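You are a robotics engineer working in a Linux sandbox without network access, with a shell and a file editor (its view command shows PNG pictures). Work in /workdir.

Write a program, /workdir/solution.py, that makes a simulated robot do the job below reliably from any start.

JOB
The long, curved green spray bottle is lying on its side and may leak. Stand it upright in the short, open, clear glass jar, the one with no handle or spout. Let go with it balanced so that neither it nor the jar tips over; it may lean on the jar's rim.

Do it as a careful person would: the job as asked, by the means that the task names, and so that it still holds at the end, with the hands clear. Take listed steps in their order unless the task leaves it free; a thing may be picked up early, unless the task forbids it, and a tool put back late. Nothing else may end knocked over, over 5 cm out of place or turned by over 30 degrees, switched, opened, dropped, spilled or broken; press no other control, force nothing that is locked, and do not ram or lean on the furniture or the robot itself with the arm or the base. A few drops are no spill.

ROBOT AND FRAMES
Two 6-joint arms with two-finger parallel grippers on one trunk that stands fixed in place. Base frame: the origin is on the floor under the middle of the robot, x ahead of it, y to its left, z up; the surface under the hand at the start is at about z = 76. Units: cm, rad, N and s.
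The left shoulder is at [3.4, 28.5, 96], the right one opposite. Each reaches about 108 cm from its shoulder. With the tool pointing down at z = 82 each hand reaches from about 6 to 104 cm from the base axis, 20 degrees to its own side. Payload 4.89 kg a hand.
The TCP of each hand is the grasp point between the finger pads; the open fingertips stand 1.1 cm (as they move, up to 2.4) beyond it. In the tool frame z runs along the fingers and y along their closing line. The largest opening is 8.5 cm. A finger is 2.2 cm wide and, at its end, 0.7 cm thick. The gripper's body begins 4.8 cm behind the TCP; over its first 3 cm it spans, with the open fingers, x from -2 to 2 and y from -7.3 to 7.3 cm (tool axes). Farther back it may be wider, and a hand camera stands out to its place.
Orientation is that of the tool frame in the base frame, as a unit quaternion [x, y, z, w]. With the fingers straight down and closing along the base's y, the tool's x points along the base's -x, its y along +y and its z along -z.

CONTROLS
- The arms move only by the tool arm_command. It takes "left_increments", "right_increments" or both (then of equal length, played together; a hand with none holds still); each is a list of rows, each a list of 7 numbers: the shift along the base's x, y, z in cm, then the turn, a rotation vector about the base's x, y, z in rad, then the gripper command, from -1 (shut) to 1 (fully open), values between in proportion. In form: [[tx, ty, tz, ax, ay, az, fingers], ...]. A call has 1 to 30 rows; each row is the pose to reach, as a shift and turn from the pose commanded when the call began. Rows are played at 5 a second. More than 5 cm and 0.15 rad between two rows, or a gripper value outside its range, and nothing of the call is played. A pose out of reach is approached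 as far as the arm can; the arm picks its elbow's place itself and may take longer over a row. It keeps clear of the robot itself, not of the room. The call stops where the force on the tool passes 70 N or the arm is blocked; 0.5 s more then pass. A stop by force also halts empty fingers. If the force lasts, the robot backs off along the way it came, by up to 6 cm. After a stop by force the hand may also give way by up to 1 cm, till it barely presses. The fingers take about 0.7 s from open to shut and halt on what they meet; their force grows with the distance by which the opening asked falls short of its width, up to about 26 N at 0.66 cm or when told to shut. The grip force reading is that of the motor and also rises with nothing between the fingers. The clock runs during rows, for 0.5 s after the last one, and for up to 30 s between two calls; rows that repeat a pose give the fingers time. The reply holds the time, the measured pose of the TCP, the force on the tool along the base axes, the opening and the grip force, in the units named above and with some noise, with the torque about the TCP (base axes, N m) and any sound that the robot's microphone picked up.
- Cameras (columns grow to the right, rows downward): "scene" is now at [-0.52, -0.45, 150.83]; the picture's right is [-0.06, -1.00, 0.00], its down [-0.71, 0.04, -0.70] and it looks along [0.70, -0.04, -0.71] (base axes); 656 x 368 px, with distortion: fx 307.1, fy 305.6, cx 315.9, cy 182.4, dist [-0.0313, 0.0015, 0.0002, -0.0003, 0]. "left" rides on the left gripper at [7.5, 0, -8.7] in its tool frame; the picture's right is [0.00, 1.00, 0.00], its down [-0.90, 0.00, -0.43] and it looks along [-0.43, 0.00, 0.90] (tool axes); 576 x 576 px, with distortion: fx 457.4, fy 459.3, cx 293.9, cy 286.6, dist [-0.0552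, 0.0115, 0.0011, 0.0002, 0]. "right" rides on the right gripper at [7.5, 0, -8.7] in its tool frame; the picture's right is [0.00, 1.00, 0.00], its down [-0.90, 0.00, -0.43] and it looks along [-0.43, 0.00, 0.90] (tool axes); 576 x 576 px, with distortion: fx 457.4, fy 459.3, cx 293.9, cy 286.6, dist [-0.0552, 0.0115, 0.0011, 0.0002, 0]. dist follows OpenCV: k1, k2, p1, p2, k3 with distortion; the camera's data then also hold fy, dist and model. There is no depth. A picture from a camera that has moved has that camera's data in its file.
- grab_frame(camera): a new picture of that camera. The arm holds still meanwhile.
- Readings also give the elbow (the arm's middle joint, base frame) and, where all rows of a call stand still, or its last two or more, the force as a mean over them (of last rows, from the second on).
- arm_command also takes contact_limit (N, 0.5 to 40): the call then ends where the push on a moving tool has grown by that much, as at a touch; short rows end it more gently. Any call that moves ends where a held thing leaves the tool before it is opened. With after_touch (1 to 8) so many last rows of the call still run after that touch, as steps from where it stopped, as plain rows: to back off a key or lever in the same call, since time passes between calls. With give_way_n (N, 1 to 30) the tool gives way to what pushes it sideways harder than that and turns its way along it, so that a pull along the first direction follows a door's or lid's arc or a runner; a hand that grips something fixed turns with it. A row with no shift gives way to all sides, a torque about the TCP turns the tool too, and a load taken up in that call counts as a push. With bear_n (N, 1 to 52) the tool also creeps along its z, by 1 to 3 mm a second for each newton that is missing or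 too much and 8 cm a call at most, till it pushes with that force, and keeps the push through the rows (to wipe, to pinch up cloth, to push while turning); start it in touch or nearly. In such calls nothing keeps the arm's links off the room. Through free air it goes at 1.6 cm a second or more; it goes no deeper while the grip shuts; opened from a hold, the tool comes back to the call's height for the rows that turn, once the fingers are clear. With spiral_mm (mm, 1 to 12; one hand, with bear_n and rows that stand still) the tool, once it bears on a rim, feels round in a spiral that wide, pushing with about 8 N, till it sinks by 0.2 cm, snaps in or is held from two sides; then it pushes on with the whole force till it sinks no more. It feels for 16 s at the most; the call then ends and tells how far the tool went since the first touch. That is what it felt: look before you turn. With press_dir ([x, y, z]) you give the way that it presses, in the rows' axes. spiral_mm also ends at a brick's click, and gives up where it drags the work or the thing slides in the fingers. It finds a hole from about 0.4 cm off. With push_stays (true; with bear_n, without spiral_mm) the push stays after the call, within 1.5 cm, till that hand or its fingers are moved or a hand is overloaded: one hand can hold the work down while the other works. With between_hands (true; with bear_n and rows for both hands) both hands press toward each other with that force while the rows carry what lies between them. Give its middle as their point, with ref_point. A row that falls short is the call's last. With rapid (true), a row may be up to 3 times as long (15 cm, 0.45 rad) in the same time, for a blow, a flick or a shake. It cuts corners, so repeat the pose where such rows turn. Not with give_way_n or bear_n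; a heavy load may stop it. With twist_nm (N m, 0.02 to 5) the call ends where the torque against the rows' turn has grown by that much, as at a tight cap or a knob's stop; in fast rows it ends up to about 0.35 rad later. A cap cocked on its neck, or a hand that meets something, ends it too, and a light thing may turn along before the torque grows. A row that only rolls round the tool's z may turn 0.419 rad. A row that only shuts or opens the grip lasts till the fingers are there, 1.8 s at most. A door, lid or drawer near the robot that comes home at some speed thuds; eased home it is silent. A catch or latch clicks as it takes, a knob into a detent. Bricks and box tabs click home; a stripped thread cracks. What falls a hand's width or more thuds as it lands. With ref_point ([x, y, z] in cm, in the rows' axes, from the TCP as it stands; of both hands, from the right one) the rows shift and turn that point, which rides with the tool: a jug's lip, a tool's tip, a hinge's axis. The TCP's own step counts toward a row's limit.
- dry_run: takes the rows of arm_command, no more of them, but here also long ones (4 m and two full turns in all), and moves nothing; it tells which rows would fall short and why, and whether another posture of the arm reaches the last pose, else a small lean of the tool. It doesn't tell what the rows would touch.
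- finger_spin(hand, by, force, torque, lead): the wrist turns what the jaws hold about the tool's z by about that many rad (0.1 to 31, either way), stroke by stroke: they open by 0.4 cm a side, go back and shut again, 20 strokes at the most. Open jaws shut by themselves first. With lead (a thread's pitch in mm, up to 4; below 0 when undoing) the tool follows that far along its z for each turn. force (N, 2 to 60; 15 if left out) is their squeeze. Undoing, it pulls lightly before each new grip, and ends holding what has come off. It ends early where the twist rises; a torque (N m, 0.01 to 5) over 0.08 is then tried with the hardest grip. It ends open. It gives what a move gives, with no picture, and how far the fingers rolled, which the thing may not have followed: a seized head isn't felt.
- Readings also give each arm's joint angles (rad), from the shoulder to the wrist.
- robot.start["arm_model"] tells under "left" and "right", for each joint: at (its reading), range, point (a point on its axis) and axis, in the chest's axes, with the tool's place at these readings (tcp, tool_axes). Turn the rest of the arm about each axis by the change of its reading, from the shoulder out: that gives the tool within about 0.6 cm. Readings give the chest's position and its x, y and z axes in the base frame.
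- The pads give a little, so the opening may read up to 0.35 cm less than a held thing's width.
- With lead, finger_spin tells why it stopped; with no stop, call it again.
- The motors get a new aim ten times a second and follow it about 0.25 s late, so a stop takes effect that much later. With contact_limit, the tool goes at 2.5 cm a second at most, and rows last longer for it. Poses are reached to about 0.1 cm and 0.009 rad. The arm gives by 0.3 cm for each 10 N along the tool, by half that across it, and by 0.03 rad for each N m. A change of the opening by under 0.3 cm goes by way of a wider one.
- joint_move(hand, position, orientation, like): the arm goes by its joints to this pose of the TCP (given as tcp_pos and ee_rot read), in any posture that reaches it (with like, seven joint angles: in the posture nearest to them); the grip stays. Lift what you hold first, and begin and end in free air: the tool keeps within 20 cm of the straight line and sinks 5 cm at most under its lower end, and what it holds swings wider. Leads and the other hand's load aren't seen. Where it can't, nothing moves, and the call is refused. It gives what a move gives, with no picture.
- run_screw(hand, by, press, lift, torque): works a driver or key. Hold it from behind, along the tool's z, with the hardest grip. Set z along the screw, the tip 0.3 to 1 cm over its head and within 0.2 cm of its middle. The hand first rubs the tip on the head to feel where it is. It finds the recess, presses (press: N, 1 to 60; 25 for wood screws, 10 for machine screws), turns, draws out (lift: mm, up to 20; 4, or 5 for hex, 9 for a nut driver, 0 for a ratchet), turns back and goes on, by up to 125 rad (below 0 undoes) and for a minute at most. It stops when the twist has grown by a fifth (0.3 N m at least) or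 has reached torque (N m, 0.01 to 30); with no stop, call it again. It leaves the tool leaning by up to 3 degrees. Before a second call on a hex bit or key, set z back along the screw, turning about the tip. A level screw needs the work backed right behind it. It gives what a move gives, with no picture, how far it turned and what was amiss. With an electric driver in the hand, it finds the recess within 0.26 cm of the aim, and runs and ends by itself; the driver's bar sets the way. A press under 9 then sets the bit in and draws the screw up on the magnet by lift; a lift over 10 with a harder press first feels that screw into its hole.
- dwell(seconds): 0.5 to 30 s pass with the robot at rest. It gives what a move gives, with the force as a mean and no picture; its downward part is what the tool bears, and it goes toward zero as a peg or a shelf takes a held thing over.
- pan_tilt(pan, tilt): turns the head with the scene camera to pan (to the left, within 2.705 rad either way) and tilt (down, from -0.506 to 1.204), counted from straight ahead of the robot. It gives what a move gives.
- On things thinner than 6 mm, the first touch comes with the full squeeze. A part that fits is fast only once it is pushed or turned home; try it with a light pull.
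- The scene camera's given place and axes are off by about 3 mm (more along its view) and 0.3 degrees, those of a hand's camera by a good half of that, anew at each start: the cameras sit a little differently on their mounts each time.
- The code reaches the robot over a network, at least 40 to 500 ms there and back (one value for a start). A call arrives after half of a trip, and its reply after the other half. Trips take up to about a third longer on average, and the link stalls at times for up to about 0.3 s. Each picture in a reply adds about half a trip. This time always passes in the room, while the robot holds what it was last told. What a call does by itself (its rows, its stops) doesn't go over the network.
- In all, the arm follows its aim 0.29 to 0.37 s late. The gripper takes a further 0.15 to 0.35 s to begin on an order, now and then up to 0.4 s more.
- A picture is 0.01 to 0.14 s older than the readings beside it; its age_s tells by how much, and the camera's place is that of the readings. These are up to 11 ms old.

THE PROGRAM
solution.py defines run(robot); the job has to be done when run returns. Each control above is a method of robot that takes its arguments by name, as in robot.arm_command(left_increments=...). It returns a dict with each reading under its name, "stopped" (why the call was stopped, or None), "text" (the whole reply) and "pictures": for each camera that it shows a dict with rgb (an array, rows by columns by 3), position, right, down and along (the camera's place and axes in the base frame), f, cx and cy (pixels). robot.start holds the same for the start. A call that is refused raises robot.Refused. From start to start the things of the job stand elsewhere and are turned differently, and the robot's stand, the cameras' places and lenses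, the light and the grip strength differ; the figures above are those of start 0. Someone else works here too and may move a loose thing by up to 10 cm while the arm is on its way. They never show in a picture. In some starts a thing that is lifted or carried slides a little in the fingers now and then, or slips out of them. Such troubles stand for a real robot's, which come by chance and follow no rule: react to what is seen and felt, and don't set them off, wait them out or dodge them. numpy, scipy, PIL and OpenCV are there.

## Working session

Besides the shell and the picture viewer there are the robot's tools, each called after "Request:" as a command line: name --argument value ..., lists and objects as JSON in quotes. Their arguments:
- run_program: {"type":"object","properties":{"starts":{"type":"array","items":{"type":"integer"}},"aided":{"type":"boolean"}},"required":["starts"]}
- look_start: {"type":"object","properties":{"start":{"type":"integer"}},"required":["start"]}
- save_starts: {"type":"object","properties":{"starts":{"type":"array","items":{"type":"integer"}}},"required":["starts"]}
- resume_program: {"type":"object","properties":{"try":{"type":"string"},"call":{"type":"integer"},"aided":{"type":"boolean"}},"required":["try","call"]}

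Start 0 reads:
time: 0.0
left_tcp_pos: [58.85, 18.08, 109.46]
left_ee_rot: [0.0, 1.0, 0.0, 0.0]
left_ft_force: [0.3, 0.5, -0.3]
left_torque: [-0.01, 0.03, 0.01]
left_gripper_width: 8.5
left_finger_force: 0.1
left_joint angles: [0.192, 0.176, 0.0, 1.501, 1.677, 1.571, 0.192]
left_elbow: [13.26, 39.88, 137.64]
right_tcp_pos: [59.54, -24.94, 110.26]
right_ee_rot: [0.0, 1.0, 0.0, 0.0]
right_ft_force: [-0.4, 0.1, 0.1]
right_torque: [-0.01, -0.01, 0.02]
right_gripper_width: 8.5
right_finger_force: 0.0
right_joint angles: [0.068, 0.131, 0.0, 1.534, 1.665, 1.571, 0.068]
right_elbow: [11.35, -40.56, 138.14]
chest position: [0.01, -0.01, 96.01]
chest axes: [[1.0, -0.0002, 0.0], [0.0002, 1.0, 0.0], [0.0, 0.0, 1.0]]
head pan, tilt: [-0.056, 0.794]
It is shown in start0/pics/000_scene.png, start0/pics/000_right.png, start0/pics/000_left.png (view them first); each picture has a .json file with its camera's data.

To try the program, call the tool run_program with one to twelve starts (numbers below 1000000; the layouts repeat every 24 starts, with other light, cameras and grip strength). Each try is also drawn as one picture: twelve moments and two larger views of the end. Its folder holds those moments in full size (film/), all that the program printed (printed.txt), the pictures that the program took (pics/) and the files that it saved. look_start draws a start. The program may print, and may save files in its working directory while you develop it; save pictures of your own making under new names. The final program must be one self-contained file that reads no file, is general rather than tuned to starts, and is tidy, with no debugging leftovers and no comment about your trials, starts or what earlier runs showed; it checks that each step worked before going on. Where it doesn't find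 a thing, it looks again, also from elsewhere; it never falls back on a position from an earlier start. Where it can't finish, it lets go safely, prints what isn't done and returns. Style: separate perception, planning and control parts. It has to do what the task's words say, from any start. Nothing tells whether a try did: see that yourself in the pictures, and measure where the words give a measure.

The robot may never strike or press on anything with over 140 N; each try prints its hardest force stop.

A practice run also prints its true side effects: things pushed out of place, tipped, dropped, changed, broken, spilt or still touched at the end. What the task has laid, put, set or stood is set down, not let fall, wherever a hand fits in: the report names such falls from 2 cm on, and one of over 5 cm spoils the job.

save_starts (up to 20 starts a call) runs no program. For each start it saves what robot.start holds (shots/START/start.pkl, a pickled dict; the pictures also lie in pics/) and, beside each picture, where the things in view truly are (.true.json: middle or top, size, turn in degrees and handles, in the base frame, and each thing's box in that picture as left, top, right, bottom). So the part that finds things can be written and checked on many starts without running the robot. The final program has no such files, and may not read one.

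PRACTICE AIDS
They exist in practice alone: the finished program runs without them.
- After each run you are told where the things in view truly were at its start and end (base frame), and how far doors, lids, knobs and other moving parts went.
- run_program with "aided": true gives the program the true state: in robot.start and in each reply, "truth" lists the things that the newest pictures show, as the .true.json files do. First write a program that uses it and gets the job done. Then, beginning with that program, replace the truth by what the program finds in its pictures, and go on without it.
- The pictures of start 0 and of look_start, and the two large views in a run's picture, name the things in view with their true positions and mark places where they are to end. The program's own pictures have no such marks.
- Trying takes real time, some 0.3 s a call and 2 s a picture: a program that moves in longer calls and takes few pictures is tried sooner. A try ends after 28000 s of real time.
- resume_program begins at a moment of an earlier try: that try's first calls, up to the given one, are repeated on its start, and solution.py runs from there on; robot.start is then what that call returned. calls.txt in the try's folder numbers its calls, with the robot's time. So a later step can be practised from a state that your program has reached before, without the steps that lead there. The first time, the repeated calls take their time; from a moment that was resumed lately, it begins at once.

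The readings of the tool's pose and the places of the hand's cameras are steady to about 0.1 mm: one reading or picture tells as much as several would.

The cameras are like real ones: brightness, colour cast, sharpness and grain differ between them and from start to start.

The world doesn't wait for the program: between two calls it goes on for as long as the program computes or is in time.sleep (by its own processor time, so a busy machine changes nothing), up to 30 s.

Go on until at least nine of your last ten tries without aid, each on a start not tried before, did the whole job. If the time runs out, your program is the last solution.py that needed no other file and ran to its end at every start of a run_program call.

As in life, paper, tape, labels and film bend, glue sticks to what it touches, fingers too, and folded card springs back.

```bash
cd /workdir; ls -laR . | head -50; cat start0/pics/*.json; nproc; free -g; python3 -c "import cv2, scipy, numpy; print(cv2.__version__, scipy.__version__, numpy.__version__)"; pip list 2>/dev/null | head -80
```

```text
.:
total 16
drwxr-xr-x  4 agent agent 4096 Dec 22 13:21 .
drwxr-xr-x 22 root  root  4096 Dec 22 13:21 ..
drwxr-xr-x  2 agent agent 4096 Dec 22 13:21 pics
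drwxr-xr-x  3 agent agent 4096 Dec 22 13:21 start0

./pics:
total 8
drwxr-xr-x 2 agent agent 4096 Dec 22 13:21 .
drwxr-xr-x 4 agent agent 4096 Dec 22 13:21 ..

./start0:
total 12
drwxr-xr-x 3 agent agent 4096 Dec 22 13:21 .
drwxr-xr-x 4 agent agent 4096 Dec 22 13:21 ..
drwxr-xr-x 2 agent agent 4096 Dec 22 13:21 pics

./start0/pics:
total 1312
drwxr-xr-x 2 agent agent   4096 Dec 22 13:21 .
drwxr-xr-x 3 agent agent   4096 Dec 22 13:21 ..
-rw-r--r-- 1 agent agent    271 Jan  1  1970 000_left.json
-rw-r--r-- 1 agent agent 516390 Jan  1  1970 000_left.png
-rw-r--r-- 1 agent agent    272 Jan  1  1970 000_right.json
-rw-r--r-- 1 agent agent 450457 Jan  1  1970 000_right.png
-rw-r--r-- 1 agent agent    275 Jan  1  1970 000_scene.json
-rw-r--r-- 1 agent agent 351884 Jan  1  1970 000_scene.png
{"position": [51.32, 18.08, 118.26], "right": [0.0003, 1.0, 0.0022], "down": [0.9033, -0.0012, 0.4291], "along": [0.4291, 0.0019, -0.9033], "f": 457.4, "cx": 293.9, "cy": 286.6, "fy": 459.3, "dist": [-0.0552, 0.0115, 0.0011, 0.0002, 0], "model": "radial", "age_s": 0.022}{"position": [52.05, -25.09, 118.99], "right": [0.0004, 1.0, 0.0023], "down": [0.9034, -0.0015, 0.4287], "along": [0.4287, 0.0019, -0.9034], "f": 457.4, "cx": 293.9, "cy": 286.6, "fy": 459.3, "dist": [-0.0552, 0.0115, 0.0011, 0.0002, 0], "model": "radial", "age_s": 0.039}{"position": [-0.52, -0.45, 150.83], "right": [-0.056, -0.9984, 0.0], "down": [-0.7122, 0.0399, -0.7008], "along": [0.6997, -0.0392, -0.7133], "f": 307.1, "cx": 315.9, "cy": 182.4, "fy": 305.6, "dist": [-0.0313, 0.0015, 0.0002, -0.0003, 0], "model": "radial", "age_s": 0.033}2
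               total        used        free      shared  buff/cache   available
Mem:               3           0           3           0           0           3
Swap:              0           0           0
4.12.0 1.16.1 2.3.5
```

View /workdir/start0/pics/000_scene.png

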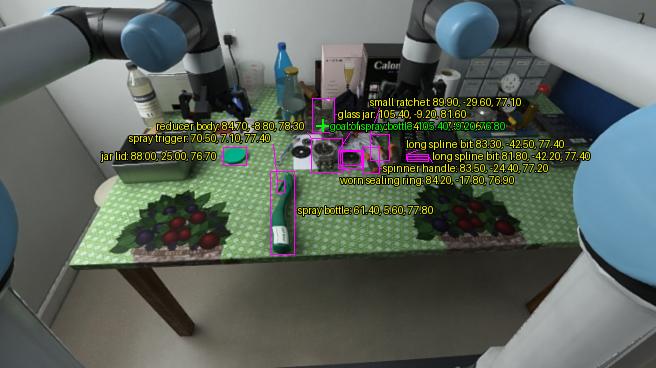

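View /workdir/start0/pics/000_right.png

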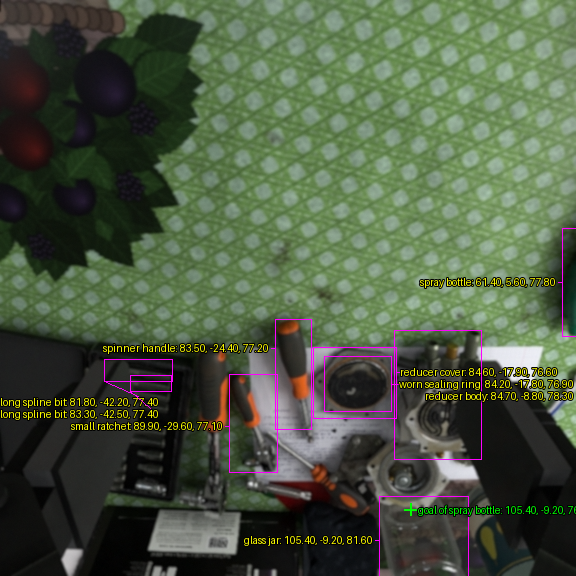

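View /workdir/start0/pics/000_left.png

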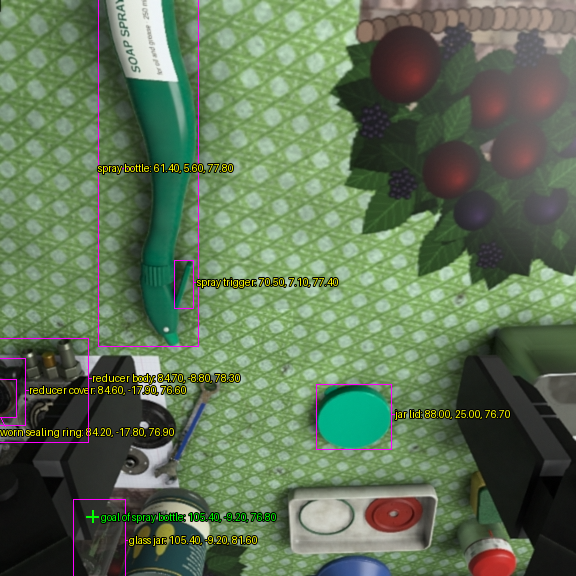

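Request:
save_starts --starts '[0,1,2,3,4,5,6,7,8,9,10,11]'

```text
shots/0: start.pkl, pics/000_scene.true.json, pics/000_right.true.json, pics/000_left.true.json
shots/1: start.pkl, pics/000_scene.true.json, pics/000_right.true.json, pics/000_left.true.json
shots/2: start.pkl, pics/000_scene.true.json, pics/000_right.true.json, pics/000_left.true.json
shots/3: start.pkl, pics/000_scene.true.json, pics/000_right.true.json, pics/000_left.true.json
shots/4: start.pkl, pics/000_scene.true.json, pics/000_right.true.json, pics/000_left.true.json
shots/5: start.pkl, pics/000_scene.true.json, pics/000_right.true.json, pics/000_left.true.json
shots/6: start.pkl, pics/000_scene.true.json, pics/000_right.true.json, pics/000_left.true.json
shots/7: start.pkl, pics/000_scene.true.json, pics/000_right.true.json, pics/000_left.true.json
shots/8: start.pkl, pics/000_scene.true.json, pics/000_right.true.json, pics/000_left.true.json
shots/9: start.pkl, pics/000_scene.true.json, pics/000_right.true.json, pics/000_left.true.json
shots/10: start.pkl, pics/000_scene.true.json, pics/000_right.true.json, pics/000_left.true.json
shots/11: start.pkl, pics/000_scene.true.json, pics/000_right.true.json, pics/000_left.true.json
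```

Request:
look_start --start 1

```text
time: 0.0
left_tcp_pos: [46.72, 30.96, 115.3]
left_ee_rot: [0.0, 1.0, 0.0, 0.0]
left_ft_force: [-0.4, -0.1, -0.6]
left_torque: [-0.01, 0.02, 0.0]
left_gripper_width: 8.52
left_finger_force: 0.1
left_joint angles: [-0.059, -0.216, 0.0, 1.737, 1.52, 1.571, -0.059]
left_elbow: [-2.96, 40.9, 137.63]
right_tcp_pos: [56.5, -22.68, 108.6]
right_ee_rot: [0.0, 1.0, 0.0, 0.0]
right_ft_force: [-0.7, -0.5, -0.4]
right_torque: [0.0, -0.01, 0.0]
right_gripper_width: 8.51
right_finger_force: 0.0
right_joint angles: [0.115, 0.084, 0.0, 1.628, 1.712, 1.571, 0.115]
right_elbow: [9.44, -40.75, 138.42]
chest position: [-0.01, 0.01, 95.99]
chest axes: [[1.0, -0.0002, 0.0], [0.0002, 1.0, 0.0], [0.0, 0.0, 1.0]]
head pan, tilt: [0.442, 0.826]
pictures: runs/002_start1/pics/000_scene.png, runs/002_start1/pics/000_right.png, runs/002_start1/pics/000_left.png
```

```bash
cd /workdir; ls -R shots/0; cat shots/0/pics/000_scene.true.json; python3 -c "
import pickle
d=pickle.load(open('shots/0/start.pkl','rb'))
for k,v in d.items():
    if k=='pictures':
        for c,p in v.items(): print(c,{a:(b if a!='rgb' else b.shape) for a,b in p.items()})
    else: print(repr(k),repr(v))
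"
```

```text
shots/0:
pics
start.pkl

shots/0/pics:
000_left.json
000_left.png
000_left.true.json
000_right.json
000_right.png
000_right.true.json
000_scene.json
000_scene.png
000_scene.true.json
{"time_s": 0.0, "things": [{"name": "spray bottle", "centre": [61.4, 5.6, 77.8], "size": [32.6, 6.6, 4.6], "yaw": 175.0, "tilt": 3, "foot_top_z": [74.8, 80.8], "box": [270, 171, 294, 254]}, {"name": "glass jar", "centre": [105.4, -9.2, 81.6], "size": [8.7, 8.5, 11.3], "yaw": -90.0, "tilt": 0, "foot_top_z": [76.0, 87.3], "box": [312, 98, 334, 132]}, {"name": "spray trigger", "centre": [70.5, 7.1, 77.4], "moves": "turns", "axis": [0.04, 0.03, 1.0], "pivot": [72.6, 6.3, 77.4], "now": -0.0, "shut_open": [0.0, 16.0], "box": [277, 180, 284, 192]}, {"name": "spinner handle", "centre": [83.5, -24.4, 77.2], "size": [2.9, 2.9, 15.3], "yaw": 100.0, "tilt": 94, "foot_top_z": [75.0, 79.3], "box": [362, 147, 379, 173]}, {"name": "worn sealing ring", "centre": [84.2, -17.8, 76.9], "size": [7.7, 7.7, 0.4], "yaw": -90.0, "tilt": 0, "foot_top_z": [76.7, 77.0], "box": [340, 151, 361, 165]}, {"name": "reducer cover", "centre": [84.6, -17.9, 76.6], "size": [9.6, 9.6, 1.2], "yaw": -90.0, "tilt": 0, "foot_top_z": [76.0, 77.2], "box": [338, 150, 363, 168]}, {"name": "long spline bit", "centre": [81.8, -42.2, 77.4], "size": [7.5, 1.2, 1.0], "yaw": -102.0, "tilt": 0, "foot_top_z": [76.9, 77.9], "box": [407, 156, 428, 161]}, {"name": "long spline bit", "centre": [83.3, -42.5, 77.4], "size": [7.5, 1.2, 1.0], "yaw": -102.0, "tilt": 0, "foot_top_z": [76.9, 77.9], "box": [406, 154, 428, 159]}, {"name": "jar lid", "centre": [88.0, 25.0, 76.7], "size": [8.7, 8.7, 1.4], "yaw": -90.0, "tilt": 0, "foot_top_z": [76.0, 77.3], "box": [223, 147, 246, 165]}, {"name": "reducer body", "centre": [84.7, -8.8, 78.3], "size":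 [10.9, 15.5, 4.5], "yaw": -90.0, "tilt": 0, "foot_top_z": [76.0, 80.5], "box": [311, 138, 342, 172]}, {"name": "small ratchet", "centre": [89.9, -29.6, 77.1], "size": [14.4, 2.5, 2.1], "yaw": -164.0, "tilt": 101, "foot_top_z": [75.5, 78.8], "box": [370, 134, 389, 160]}]}'stopped' None
'text' 'time: 0.0\nleft_tcp_pos: [58.85, 18.08, 109.46]\nleft_ee_rot: [0.0, 1.0, 0.0, 0.0]\nleft_ft_force: [0.3, 0.5, -0.3]\nleft_torque: [-0.01, 0.03, 0.01]\nleft_gripper_width: 8.5\nleft_finger_force: 0.1\nleft_joint angles: [0.192, 0.176, 0.0, 1.501, 1.677, 1.571, 0.192]\nleft_elbow: [13.26, 39.88, 137.64]\nright_tcp_pos: [59.54, -24.94, 110.26]\nright_ee_rot: [0.0, 1.0, 0.0, 0.0]\nright_ft_force: [-0.4, 0.1, 0.1]\nright_torque: [-0.01, -0.01, 0.02]\nright_gripper_width: 8.5\nright_finger_force: 0.0\nright_joint angles: [0.068, 0.131, 0.0, 1.534, 1.665, 1.571, 0.068]\nright_elbow: [11.35, -40.56, 138.14]\nchest position: [0.01, -0.01, 96.01]\nchest axes: [[1.0, -0.0002, 0.0], [0.0002, 1.0, 0.0], [0.0, 0.0, 1.0]]\nhead pan, tilt: [-0.056, 0.794]'
'time' 0.0
'left_tcp_pos' [58.85, 18.08, 109.46]
'left_ee_rot' [0.0, 1.0, 0.0, 0.0]
'left_ft_force' [0.3, 0.5, -0.3]
'left_torque' [-0.01, 0.03, 0.01]
'left_gripper_width' 8.5
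'left_finger_force' 0.1
'left_joint angles' [0.192, 0.176, 0.0, 1.501, 1.677, 1.571, 0.192]
'left_elbow' [13.26, 39.88, 137.64]
'right_tcp_pos' [59.54, -24.94, 110.26]
'right_ee_rot' [0.0, 1.0, 0.0, 0.0]
'right_ft_force' [-0.4, 0.1, 0.1]
'right_torque' [-0.01, -0.01, 0.02]
'right_gripper_width' 8.5
'right_finger_force' 0.0
'right_joint angles' [0.068, 0.131, 0.0, 1.534, 1.665, 1.571, 0.068]
'right_elbow' [11.35, -40.56, 138.14]
'chest position' [0.01, -0.01, 96.01]
'chest axes' [[1.0, -0.0002, 0.0], [0.0002, 1.0, 0.0], [0.0, 0.0, 1.0]]
'head pan, tilt' [-0.056, 0.794]
scene {'position': array([ -0.52,  -0.45, 150.83]), 'right': array([-0.056 , -0.9984,  0.    ]), 'down': array([-0.7122,  0.0399, -0.7008]), 'along': array([ 0.6997, -0.0392, -0.7133]), 'f': 307.1, 'cx': 315.9, 'cy': 182.4, 'fy': 305.6, 'dist': array([-0.0313,  0.0015,  0.0002, -0.0003,  0.    ]), 'model': 'radial', 'age_s': 0.033, 'rgb': (368, 656, 3)}
right {'position': array([ 52.05, -25.09, 118.99]), 'right': array([4.0e-04, 1.0e+00, 2.3e-03]), 'down': array([ 0.9034, -0.0015,  0.4287]), 'along': array([ 0.4287,  0.0019, -0.9034]), 'f': 457.4, 'cx': 293.9, 'cy': 286.6, 'fy': 459.3, 'dist': array([-0.0552,  0.0115,  0.0011,  0.0002,  0.    ]), 'model': 'radial', 'age_s': 0.039, 'rgb': (576, 576, 3)}
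left {'position': array([ 51.32,  18.08, 118.26]), 'right': array([3.0e-04, 1.0e+00, 2.2e-03]), 'down': array([ 0.9033, -0.0012,  0.4291]), 'along': array([ 0.4291,  0.0019, -0.9033]), 'f': 457.4, 'cx': 293.9, 'cy': 286.6, 'fy': 459.3, 'dist': array([-0.0552,  0.0115,  0.0011,  0.0002,  0.    ]), 'model': 'radial', 'age_s': 0.022, 'rgb': (576, 576, 3)}
'arm_model' {'left': {'at': [0.19164, 0.17663, 0.0, 1.50081, 1.67744, 1.5708, 0.19129], 'range': [[-2.96706, 2.96706], [-1.65806, 1.95477], [0.0, 0.0], [0.03491, 2.86234], [-1.15192, 4.76475], [-2.96706, 2.96706], [-3.05433, 3.05433]], 'point': [[6.0, 42.0, 0.0], [3.37, 28.45, 0.0], [3.37, 28.45, 0.0], [13.2, 39.89, 41.84], [51.46, 32.47, 37.67], [49.04, 20.0, 37.67], [58.86, 18.1, 27.67]], 'axis': [[0.0, 0.0, -1.0], [0.1904, 0.9817, 0.0], [0.0, 0.0, 0.0], [0.1904, 0.9817, 0.0], [-0.1904, -0.9817, 0.0], [0.9817, -0.1904, 0.0], [0.0, 0.0001, 1.0]], 'slides': [False, False, False, False, False, False, False], 'tcp': [58.86, 18.1, 13.46], 'tool_axes': [[-1.0, 0.0002, 0.0], [0.0002, 1.0, -0.0001], [0.0, -0.0001, -1.0]]}, 'right': {'at': [0.06824, 0.1309, 0.0, 1.5338, 1.6647, 1.5708, 0.06842], 'range': [[-2.96706, 2.96706], [-1.65806, 1.95477], [0.0, 0.0], [0.03491, 2.86234], [-1.15192, 4.76475], [-2.96706, 2.96706], [-3.05433, 3.05433]], 'point': [[6.0, -42.0, 0.0], [5.06, -28.23, 0.0], [5.06, -28.23, 0.0], [11.49, -40.92, 42.14], [50.42, -38.26, 38.46], [49.56, -25.59, 38.46], [59.54, -24.91, 28.46]], 'axis': [[0.0, 0.0, 1.0], [-0.0681, 0.9977, 0.0], [0.0, 0.0, 0.0], [-0.0681, 0.9977, 0.0], [0.0681, -0.9977, 0.0], [-0.9977, -0.0681, 0.0001], [-0.0001, -0.0001, -1.0]], 'slides': [False, False, False, False, False, False, False], 'tcp': [59.53, -24.91, 14.26], 'tool_axes': [[-1.0, 0.0002, 0.0001], [0.0002, 1.0, -0.0001], [-0.0001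, -0.0001, -1.0]]}}
```

View /workdir/runs/002_start1/pics/000_scene.png

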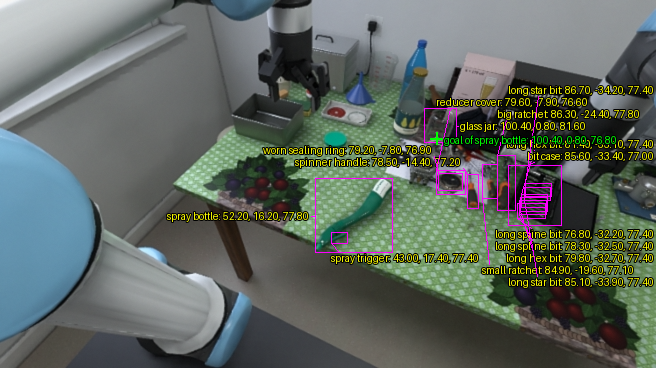

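```bash
cd /workdir; cat > tab.py <<'E'
import json,glob,pickle,sys
import os
for s in sorted(int(x) for x in os.listdir('shots')):
    T={}
    for c in ['scene','left','right']:
        for t in json.load(open(f'shots/{s}/pics/000_{c}.true.json'))['things']: T[t['name']]=t
    d=pickle.load(open(f'shots/{s}/start.pkl','rb'))
    print(s,d['head pan, tilt'],d['left_tcp_pos'],d['right_tcp_pos'],d['pictures']['scene']['position'],d['pictures']['scene']['f'],d['pictures']['left']['f'])
    for n in ['spray bottle','glass jar','spray trigger','jar lid','reducer body']:
        if n in T: print('    ',n,{k:v for k,v in T[n].items() if k not in('name','box','moves','shut_open')})
    print('     ',[n for n in T])
E
python3 tab.py
python3 -c "
import cv2,numpy as np
im=[cv2.imread(f'shots/{s}/pics/000_scene.png') for s in range(12)]
print([i.shape for i in im])
cv2.imwrite('pics/m0.png',np.vstack([np.hstack(im[i:i+2]) for i in (0,2,4)]))
cv2.imwrite('pics/m1.png',np.vstack([np.hstack(im[i:i+2]) for i in (6,8,10)]))
"
```

```text
0 [-0.056, 0.794] [58.85, 18.08, 109.46] [59.54, -24.94, 110.26] [ -0.52  -0.45 150.83] 307.1 457.4
     spray bottle {'centre': [61.4, 5.6, 77.8], 'size': [32.6, 6.6, 4.6], 'yaw': 175.0, 'tilt': 3, 'foot_top_z': [74.8, 80.8]}
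     glass jar {'centre': [105.4, -9.2, 81.6], 'size': [8.7, 8.5, 11.3], 'yaw': -90.0, 'tilt': 0, 'foot_top_z': [76.0, 87.3]}
     spray trigger {'centre': [70.5, 7.1, 77.4], 'axis': [0.04, 0.03, 1.0], 'pivot': [72.6, 6.3, 77.4], 'now': -0.0}
     jar lid {'centre': [88.0, 25.0, 76.7], 'size': [8.7, 8.7, 1.4], 'yaw': -90.0, 'tilt': 0, 'foot_top_z': [76.0, 77.3]}
     reducer body {'centre': [84.7, -8.8, 78.3], 'size': [10.9, 15.5, 4.5], 'yaw': -90.0, 'tilt': 0, 'foot_top_z': [76.0, 80.5]}
      ['spray bottle', 'glass jar', 'spray trigger', 'spinner handle', 'worn sealing ring', 'reducer cover', 'long spline bit', 'jar lid', 'reducer body', 'small ratchet']
1 [0.442, 0.826] [46.72, 30.96, 115.3] [56.5, -22.68, 108.6] [ -1.42   3.39 150.58] 305.8 457.4
     spray bottle {'centre': [52.2, 16.2, 77.8], 'size': [32.6, 6.6, 4.6], 'yaw': -22.0, 'tilt': 3, 'foot_top_z': [74.8, 80.8]}
     glass jar {'centre': [100.4, 0.8, 81.6], 'size': [8.7, 8.5, 11.3], 'yaw': -90.0, 'tilt': 0, 'foot_top_z': [76.0, 87.3]}
     spray trigger {'centre': [43.0, 17.4, 77.4], 'axis': [-0.05, -0.02, 1.0], 'pivot': [41.3, 18.7, 77.4], 'now': -0.0}
      ['spray bottle', 'glass jar', 'spinner handle', 'long spline bit', 'long hex bit', 'spray trigger', 'worn sealing ring', 'big ratchet', 'reducer cover', 'small ratchet', 'long star bit', 'bit case', 'small socket']
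2 [0.188, 0.878] [49.69, 25.94, 111.62] [57.56, -29.56, 115.89] [ -1.07   1.44 150.17] 322.0 457.4
     spray bottle {'centre': [46.6, 10.2, 77.8], 'size': [32.6, 6.6, 4.6], 'yaw': 179.0, 'tilt': 3, 'foot_top_z': [74.8, 80.8]}
     glass jar {'centre': [97.2, -7.9, 81.7], 'size': [8.7, 8.5, 11.3], 'yaw': -19.0, 'tilt': 1, 'foot_top_z': [76.0, 87.4]}
     spray trigger {'centre': [55.5, 12.4, 77.4], 'axis': [0.04, 0.04, 1.0], 'pivot': [57.6, 11.8, 77.4], 'now': -0.0}
     jar lid {'centre': [73.0, 30.0, 76.7], 'size': [8.7, 8.7, 1.4], 'yaw': -90.0, 'tilt': 0, 'foot_top_z': [76.0, 77.3]}
      ['spray bottle', 'glass jar', 'spray trigger', 'long spline bit', 'spinner handle', 'blender box lid', 'long hex bit', 'jar lid', 'big ratchet', 'small ratchet', 'long star bit', 'worn sealing ring', 'bit case']
3 [0.087, 0.944] [46.09, 11.19, 116.52] [61.45, -33.53, 114.14] [ -1.33   0.64 149.67] 265.1 457.4
     spray bottle {'centre': [44.4, -16.2, 77.8], 'size': [32.6, 6.6, 4.6], 'yaw': -80.0, 'tilt': 3, 'foot_top_z': [74.8, 80.8]}
     glass jar {'centre': [95.4, -4.2, 81.6], 'size': [8.7, 8.5, 11.3], 'yaw': -90.0, 'tilt': 0, 'foot_top_z': [76.0, 87.3]}
      ['spray bottle', 'glass jar', 'long spline bit', 'long hex bit', 'spinner handle', 'big ratchet', 'blender box lid', 'long star bit', 'small ratchet', 'bit case', 'short hex bit', 'bit case lid']
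4 [-0.093, 0.742] [54.54, 12.85, 110.59] [59.89, -49.0, 108.59] [ -0.32  -0.76 151.25] 266.3 457.4
     spray bottle {'centre': [39.7, -15.1, 77.8], 'size': [32.6, 6.6, 4.6], 'yaw': -79.0, 'tilt': 3, 'foot_top_z': [74.8, 80.8]}
     glass jar {'centre': [95.4, -9.2, 81.6], 'size': [8.7, 8.5, 11.3], 'yaw': -90.0, 'tilt': 0, 'foot_top_z': [76.0, 87.3]}
      ['spray bottle', 'glass jar', 'long spline bit', 'long hex bit', 'bit case catch', 'bit case lid', 'long star bit', 'bit case', 'short hex bit', 'big ratchet', 'spinner handle']
5 [-0.016, 0.948] [60.88, 27.36, 110.62] [51.42, -22.32, 110.65] [-1.3100e+00 -1.2000e-01  1.4966e+02] 331.9 457.4
     spray bottle {'centre': [40.8, 13.4, 77.8], 'size': [32.6, 6.6, 4.6], 'yaw': 28.0, 'tilt': 3, 'foot_top_z': [74.8, 80.8]}
     glass jar {'centre': [91.8, -19.5, 81.6], 'size': [8.7, 8.5, 11.3], 'yaw': 175.0, 'tilt': 0, 'foot_top_z': [76.0, 87.3]}
     jar lid {'centre': [68.0, 15.0, 76.7], 'size': [8.7, 8.7, 1.4], 'yaw': -90.0, 'tilt': 0, 'foot_top_z': [76.0, 77.3]}
     reducer body {'centre': [64.7, -18.8, 78.3], 'size': [10.9, 15.5, 4.5], 'yaw': -90.0, 'tilt': 0, 'foot_top_z': [76.0, 80.5]}
      ['spray bottle', 'glass jar', 'washing tray', 'reducer body', 'jar lid', 'worn sealing ring', 'spinner handle', 'reducer cover', 'twist lid', 'sponge', 'sheet of squared paper', 'valve housing', 'tar flake', 'worn diaphragm', 'small socket', 'dial']
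6 [-0.483, 0.766] [53.19, 17.67, 116.53] [61.14, -29.82, 111.22] [ -1.32  -3.81 151.06] 324.9 457.4
     spray bottle {'centre': [54.8, -9.1, 77.8], 'size': [32.6, 6.6, 4.6], 'yaw': 68.0, 'tilt': 3, 'foot_top_z': [74.8, 80.8]}
     glass jar {'centre': [100.4, -4.2, 81.6], 'size': [8.7, 8.5, 11.3], 'yaw': -90.0, 'tilt': 0, 'foot_top_z': [76.0, 87.3]}
     spray trigger {'centre': [53.6, -18.3, 77.4], 'axis': [0.02, -0.05, 1.0], 'pivot': [52.3, -20.0, 77.4], 'now': -0.0}
      ['spray bottle', 'glass jar', 'spray trigger', 'long spline bit', 'spinner handle', 'long hex bit', 'big ratchet', 'small ratchet', 'worn sealing ring', 'long star bit', 'reducer cover', 'bit case', 'small ratchet reverse lever']
7 [0.129, 0.857] [55.39, 25.89, 109.46] [50.08, -25.15, 119.14] [ -0.88   1.01 150.34] 324.1 457.4
     spray bottle {'centre': [57.7, -8.5, 77.8], 'size': [32.6, 6.6, 4.6], 'yaw': 108.0, 'tilt': 3, 'foot_top_z': [74.8, 80.8]}
     glass jar {'centre': [100.4, -4.2, 81.6], 'size': [8.7, 8.5, 11.3], 'yaw': -90.0, 'tilt': 0, 'foot_top_z': [76.0, 87.3]}
     spray trigger {'centre': [62.8, -16.3, 77.4], 'axis': [0.05, -0.02, 1.0], 'pivot': [62.9, -18.4, 77.4], 'now': -0.0}
     jar lid {'centre': [83.0, 30.0, 76.7], 'size': [8.7, 8.7, 1.4], 'yaw': -90.0, 'tilt': 0, 'foot_top_z': [76.0, 77.3]}
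      ['spray bottle', 'glass jar', 'jar lid', 'spray trigger']
8 [0.384, 0.92] [62.22, 45.03, 112.5] [57.48, -17.53, 112.19] [ -1.7    2.79 149.87] 282.4 457.4
     spray bottle {'centre': [43.0, 19.8, 77.8], 'size': [32.6, 6.6, 4.6], 'yaw': 91.0, 'tilt': 3, 'foot_top_z': [74.8, 80.8]}
     glass jar {'centre': [95.4, -4.2, 81.6], 'size': [8.7, 8.5, 11.3], 'yaw': -90.0, 'tilt': 0, 'foot_top_z': [76.0, 87.3]}
     jar lid {'centre': [78.0, 30.0, 76.7], 'size': [8.7, 8.7, 1.4], 'yaw': -90.0, 'tilt': 0, 'foot_top_z': [76.0, 77.3]}
     reducer body {'centre': [74.7, -3.8, 78.3], 'size': [10.9, 15.5, 4.5], 'yaw': -90.0, 'tilt': 0, 'foot_top_z': [76.0, 80.5]}
      ['spray bottle', 'glass jar', 'spinner handle', 'washing tray', 'worn sealing ring', 'reducer cover', 'reducer body', 'jar lid', 'small ratchet', 'long spline bit', 'big ratchet', 'small socket', 'long hex bit', 'sheet of squared paper', 'small ratchet reverse lever']
9 [0.086, 0.824] [51.93, 21.14, 118.24] [51.13, -22.98, 114.37] [ -0.68   0.68 150.59] 275.3 457.4
     spray bottle {'centre': [64.1, 19.5, 77.8], 'size': [32.6, 6.6, 4.6], 'yaw': -68.0, 'tilt': 3, 'foot_top_z': [74.8, 80.8]}
     glass jar {'centre': [100.4, -4.2, 81.6], 'size': [8.7, 8.5, 11.3], 'yaw': -90.0, 'tilt': 0, 'foot_top_z': [76.0, 87.3]}
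     spray trigger {'centre': [58.6, 27.0, 77.4], 'axis': [-0.05, 0.02, 1.0], 'pivot': [58.4, 29.1, 77.4], 'now': -0.0}
      ['spray bottle', 'glass jar', 'spray trigger', 'spinner handle']
10 [0.019, 0.74] [54.02, 15.03, 110.92] [56.16, -22.97, 117.09] [ -0.27   0.16 151.28] 332.3 457.4
     spray bottle {'centre': [56.5, -4.5, 77.8], 'size': [32.6, 6.6, 4.6], 'yaw': -81.0, 'tilt': 3, 'foot_top_z': [74.8, 80.8]}
     glass jar {'centre': [100.4, 0.8, 81.6], 'size': [8.7, 8.5, 11.3], 'yaw': -90.0, 'tilt': 0, 'foot_top_z': [76.0, 87.3]}
     spray trigger {'centre': [52.8, 3.9, 77.4], 'axis': [-0.04, 0.03, 1.0], 'pivot': [53.1, 6.1, 77.4], 'now': -0.0}
     reducer body {'centre': [79.7, 1.2, 78.3], 'size': [10.9, 15.5, 4.5], 'yaw': -90.0, 'tilt': 0, 'foot_top_z': [76.0, 80.5]}
      ['spray bottle', 'glass jar', 'spray trigger', 'reducer body', 'spinner handle']
11 [-0.075, 0.75] [53.89, 29.69, 110.78] [57.44, -14.6, 110.52] [ -0.33  -0.62 151.19] 295.5 457.4
     spray bottle {'centre': [52.4, 21.6, 77.8], 'size': [32.6, 6.6, 4.6], 'yaw': 80.0, 'tilt': 3, 'foot_top_z': [74.8, 80.8]}
     glass jar {'centre': [95.4, -4.2, 81.6], 'size': [8.7, 8.5, 11.3], 'yaw': -90.0, 'tilt': 0, 'foot_top_z': [76.0, 87.3]}
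     spray trigger {'centre': [53.1, 12.4, 77.4], 'axis': [0.03, -0.04, 1.0], 'pivot': [52.2, 10.5, 77.4], 'now': -0.0}
     jar lid {'centre': [78.0, 30.0, 76.7], 'size': [8.7, 8.7, 1.4], 'yaw': -90.0, 'tilt': 0, 'foot_top_z': [76.0, 77.3]}
     reducer body {'centre': [74.7, -3.8, 78.3], 'size': [10.9, 15.5, 4.5], 'yaw': -90.0, 'tilt': 0, 'foot_top_z': [76.0, 80.5]}
      ['spray bottle', 'glass jar', 'spinner handle', 'spray trigger', 'worn sealing ring', 'reducer cover', 'reducer body', 'small ratchet', 'jar lid', 'small socket', 'sheet of squared paper', 'big ratchet', 'long spline bit', 'small ratchet reverse lever', 'valve housing']
[(368, 656, 3), (368, 656, 3), (368, 656, 3), (368, 656, 3), (368, 656, 3), (368, 656, 3), (368, 656, 3), (368, 656, 3), (368, 656, 3), (368, 656, 3), (368, 656, 3), (368, 656, 3)]
```

View /workdir/pics/m0.png

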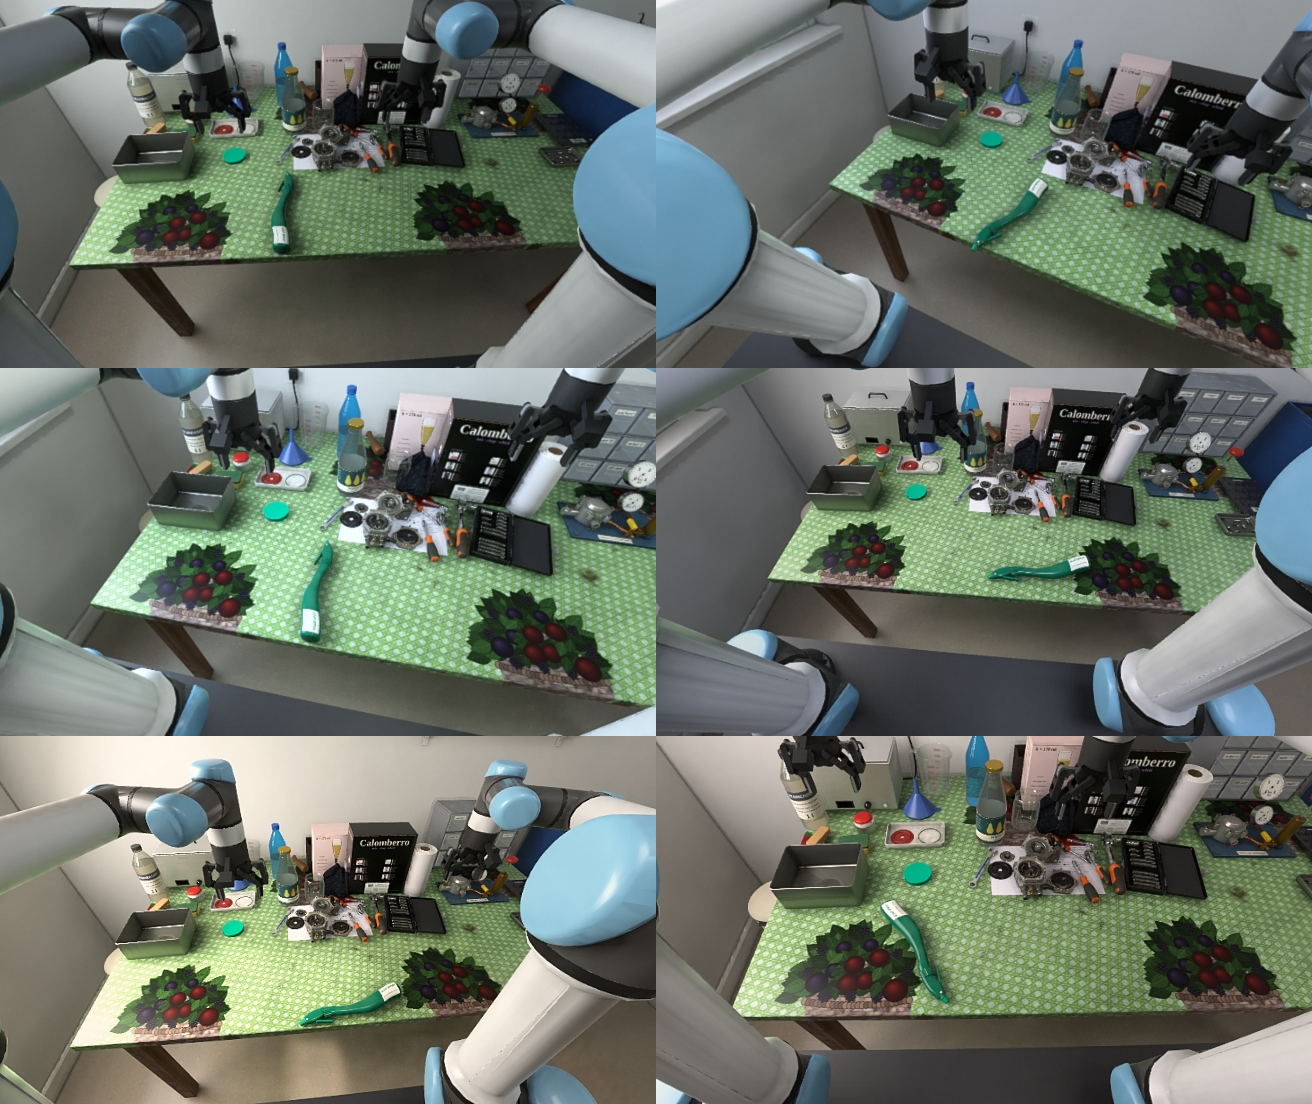

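View /workdir/pics/m1.png

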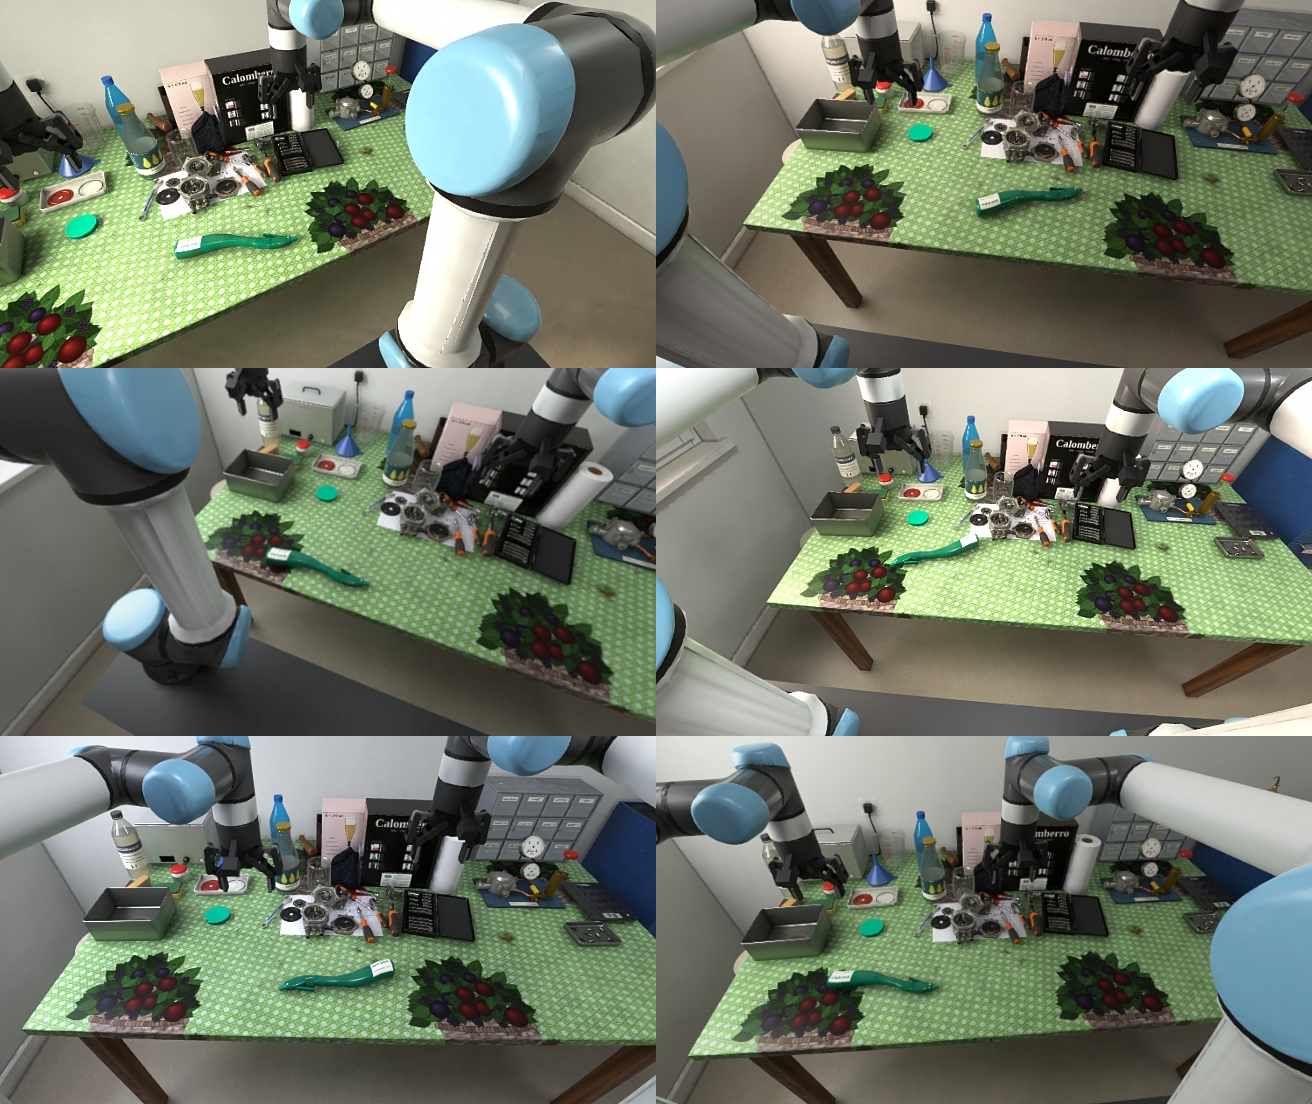

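Request:
save_starts --starts '[12,13,14,15,16,17,18,19,20,21,22,23]'

```text
shots/12: start.pkl, pics/000_scene.true.json, pics/000_right.true.json, pics/000_left.true.json
shots/13: start.pkl, pics/000_scene.true.json, pics/000_right.true.json, pics/000_left.true.json
shots/14: start.pkl, pics/000_scene.true.json, pics/000_right.true.json, pics/000_left.true.json
shots/15: start.pkl, pics/000_scene.true.json, pics/000_right.true.json, pics/000_left.true.json
shots/16: start.pkl, pics/000_scene.true.json, pics/000_right.true.json, pics/000_left.true.json
shots/17: start.pkl, pics/000_scene.true.json, pics/000_right.true.json, pics/000_left.true.json
shots/18: start.pkl, pics/000_scene.true.json, pics/000_right.true.json, pics/000_left.true.json
shots/19: start.pkl, pics/000_scene.true.json, pics/000_right.true.json, pics/000_left.true.json
shots/20: start.pkl, pics/000_scene.true.json, pics/000_right.true.json, pics/000_left.true.json
shots/21: start.pkl, pics/000_scene.true.json, pics/000_right.true.json, pics/000_left.true.json
shots/22: start.pkl, pics/000_scene.true.json, pics/000_right.true.json, pics/000_left.true.json
shots/23: start.pkl, pics/000_scene.true.json, pics/000_right.true.json, pics/000_left.true.json
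```

```bash
cd /workdir; cat > tab.py <<'E'
import json,glob,pickle,sys
import os,cv2,numpy as np
cr=[]
for s in sorted(int(x) for x in os.listdir('shots')):
    T={}
    for c in ['left','right','scene']:
        for t in json.load(open(f'shots/{s}/pics/000_{c}.true.json'))['things']: T[t['name']]=t
    d=pickle.load(open(f'shots/{s}/start.pkl','rb'))
    ref={'spinner handle':[83.5,-24.4],'jar lid':[88,25],'reducer body':[84.7,-8.8]}
    off=[np.round(np.array(T[k]['centre'][:2])-v,1) for k,v in ref.items() if k in T]
    b=T['spray bottle'];j=T.get('glass jar')
    print(s,'off',off[:1],'bottle',b['centre'],b['yaw'],b['tilt'],b['size'],'jar',j and (j['centre'],j['yaw'],j['size'], off and np.round(j['centre'][:2]-off[0],1)))
    im=cv2.imread(f'shots/{s}/pics/000_scene.png');l,t,r,bb=j['box'];cx,cy=(l+r)//2,(t+bb)//2
    im=cv2.copyMakeBorder(im,60,60,60,60,0)
    cr.append(cv2.resize(im[cy+60-40:cy+60+35,cx+60-37:cx+60+38],None,fx=3,fy=3,interpolation=cv2.INTER_CUBIC))
cv2.imwrite('pics/m2.png',np.vstack([np.hstack(cr[i:i+6]) for i in range(0,24,6)]))
E
python3 tab.py
```

```text
0 off [array([0., 0.])] bottle [61.4, 5.6, 77.8] 175.0 3 [32.6, 6.6, 4.6] jar ([105.4, -9.2, 81.6], -90.0, [8.7, 8.5, 11.3], array([105.4,  -9.2]))
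1 off [array([-5., 10.])] bottle [52.2, 16.2, 77.8] -22.0 3 [32.6, 6.6, 4.6] jar ([100.4, 0.8, 81.6], -90.0, [8.7, 8.5, 11.3], array([105.4,  -9.2]))
2 off [array([-15.,   5.])] bottle [46.6, 10.2, 77.8] 179.0 3 [32.6, 6.6, 4.6] jar ([97.2, -7.9, 81.7], -19.0, [8.7, 8.5, 11.3], array([112.2, -12.9]))
3 off [array([-10.,   5.])] bottle [44.4, -16.2, 77.8] -80.0 3 [32.6, 6.6, 4.6] jar ([95.4, -4.2, 81.6], -90.0, [8.7, 8.5, 11.3], array([105.4,  -9.2]))
4 off [array([-10.,   0.])] bottle [39.7, -15.1, 77.8] -79.0 3 [32.6, 6.6, 4.6] jar ([95.4, -9.2, 81.6], -90.0, [8.7, 8.5, 11.3], array([105.4,  -9.2]))
5 off [array([-20., -10.])] bottle [40.8, 13.4, 77.8] 28.0 3 [32.6, 6.6, 4.6] jar ([91.8, -19.5, 81.6], 175.0, [8.7, 8.5, 11.3], array([111.8,  -9.5]))
6 off [array([-5.,  5.])] bottle [54.8, -9.1, 77.8] 68.0 3 [32.6, 6.6, 4.6] jar ([100.4, -4.2, 81.6], -90.0, [8.7, 8.5, 11.3], array([105.4,  -9.2]))
7 off [array([-5.,  5.])] bottle [57.7, -8.5, 77.8] 108.0 3 [32.6, 6.6, 4.6] jar ([100.4, -4.2, 81.6], -90.0, [8.7, 8.5, 11.3], array([105.4,  -9.2]))
8 off [array([-10.,   5.])] bottle [43.0, 19.8, 77.8] 91.0 3 [32.6, 6.6, 4.6] jar ([95.4, -4.2, 81.6], -90.0, [8.7, 8.5, 11.3], array([105.4,  -9.2]))
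9 off [array([-5.,  5.])] bottle [64.1, 19.5, 77.8] -68.0 3 [32.6, 6.6, 4.6] jar ([100.4, -4.2, 81.6], -90.0, [8.7, 8.5, 11.3], array([105.4,  -9.2]))
10 off [array([-5., 10.])] bottle [56.5, -4.5, 77.8] -81.0 3 [32.6, 6.6, 4.6] jar ([100.4, 0.8, 81.6], -90.0, [8.7, 8.5, 11.3], array([105.4,  -9.2]))
11 off [array([-10.,   5.])] bottle [52.4, 21.6, 77.8] 80.0 3 [32.6, 6.6, 4.6] jar ([95.4, -4.2, 81.6], -90.0, [8.7, 8.5, 11.3], array([105.4,  -9.2]))
12 off [array([-15.,  -5.])] bottle [54.7, 8.7, 77.8] 122.0 3 [32.6, 6.6, 4.6] jar ([90.4, -14.2, 81.6], -90.0, [8.7, 8.5, 11.3], array([105.4,  -9.2]))
13 off [array([-5., 10.])] bottle [49.7, 29.1, 77.8] 51.0 3 [32.6, 6.6, 4.6] jar ([100.4, 0.8, 81.6], -90.0, [8.7, 8.5, 11.3], array([105.4,  -9.2]))
14 off [array([-10.,   5.])] bottle [47.9, 7.1, 77.8] -59.0 3 [32.6, 6.6, 4.6] jar ([95.4, -4.2, 81.6], -90.0, [8.7, 8.5, 11.3], array([105.4,  -9.2]))
15 off [] bottle [56.4, -6.7, 77.8] -53.0 3 [32.6, 6.6, 4.6] jar ([100.5, 5.8, 81.6], -90.0, [8.7, 8.5, 11.3], [])
16 off [] bottle [48.8, 14.6, 77.8] -101.0 3 [32.6, 6.6, 4.6] jar ([100.4, 0.8, 81.6], -90.0, [8.7, 8.5, 11.3], [])
17 off [array([-10.,   0.])] bottle [54.5, 8.1, 77.8] 80.0 3 [32.6, 6.6, 4.6] jar ([95.4, -9.2, 81.6], -90.0, [8.7, 8.5, 11.3], array([105.4,  -9.2]))
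18 off [array([-10.,   5.])] bottle [47.5, -18.4, 77.8] -77.0 3 [32.6, 6.6, 4.6] jar ([95.4, -4.2, 81.6], -90.0, [8.7, 8.5, 11.3], array([105.4,  -9.2]))
19 off [array([-5.,  5.])] bottle [52.0, -17.7, 77.8] -122.0 3 [32.6, 6.6, 4.6] jar ([100.4, -4.2, 81.6], -90.0, [8.7, 8.5, 11.3], array([105.4,  -9.2]))
20 off [array([-10.,  10.])] bottle [48.7, 0.9, 77.8] 120.0 3 [32.6, 6.6, 4.6] jar ([101.6, -3.9, 81.7], 61.0, [8.7, 8.5, 11.3], array([111.6, -13.9]))
21 off [array([-5., 10.])] bottle [50.3, 23.5, 77.8] -61.0 3 [32.6, 6.6, 4.6] jar ([100.4, 0.8, 81.6], -90.0, [8.7, 8.5, 11.3], array([105.4,  -9.2]))
22 off [array([-5., 10.])] bottle [57.0, -13.5, 77.8] -94.0 3 [32.6, 6.6, 4.6] jar ([100.4, 0.8, 81.6], -90.0, [8.7, 8.5, 11.3], array([105.4,  -9.2]))
23 off [array([-10.,   5.])] bottle [48.7, 18.8, 77.8] 83.0 3 [32.6, 6.6, 4.6] jar ([95.4, -4.2, 81.6], -90.0, [8.7, 8.5, 11.3], array([105.4,  -9.2]))
```

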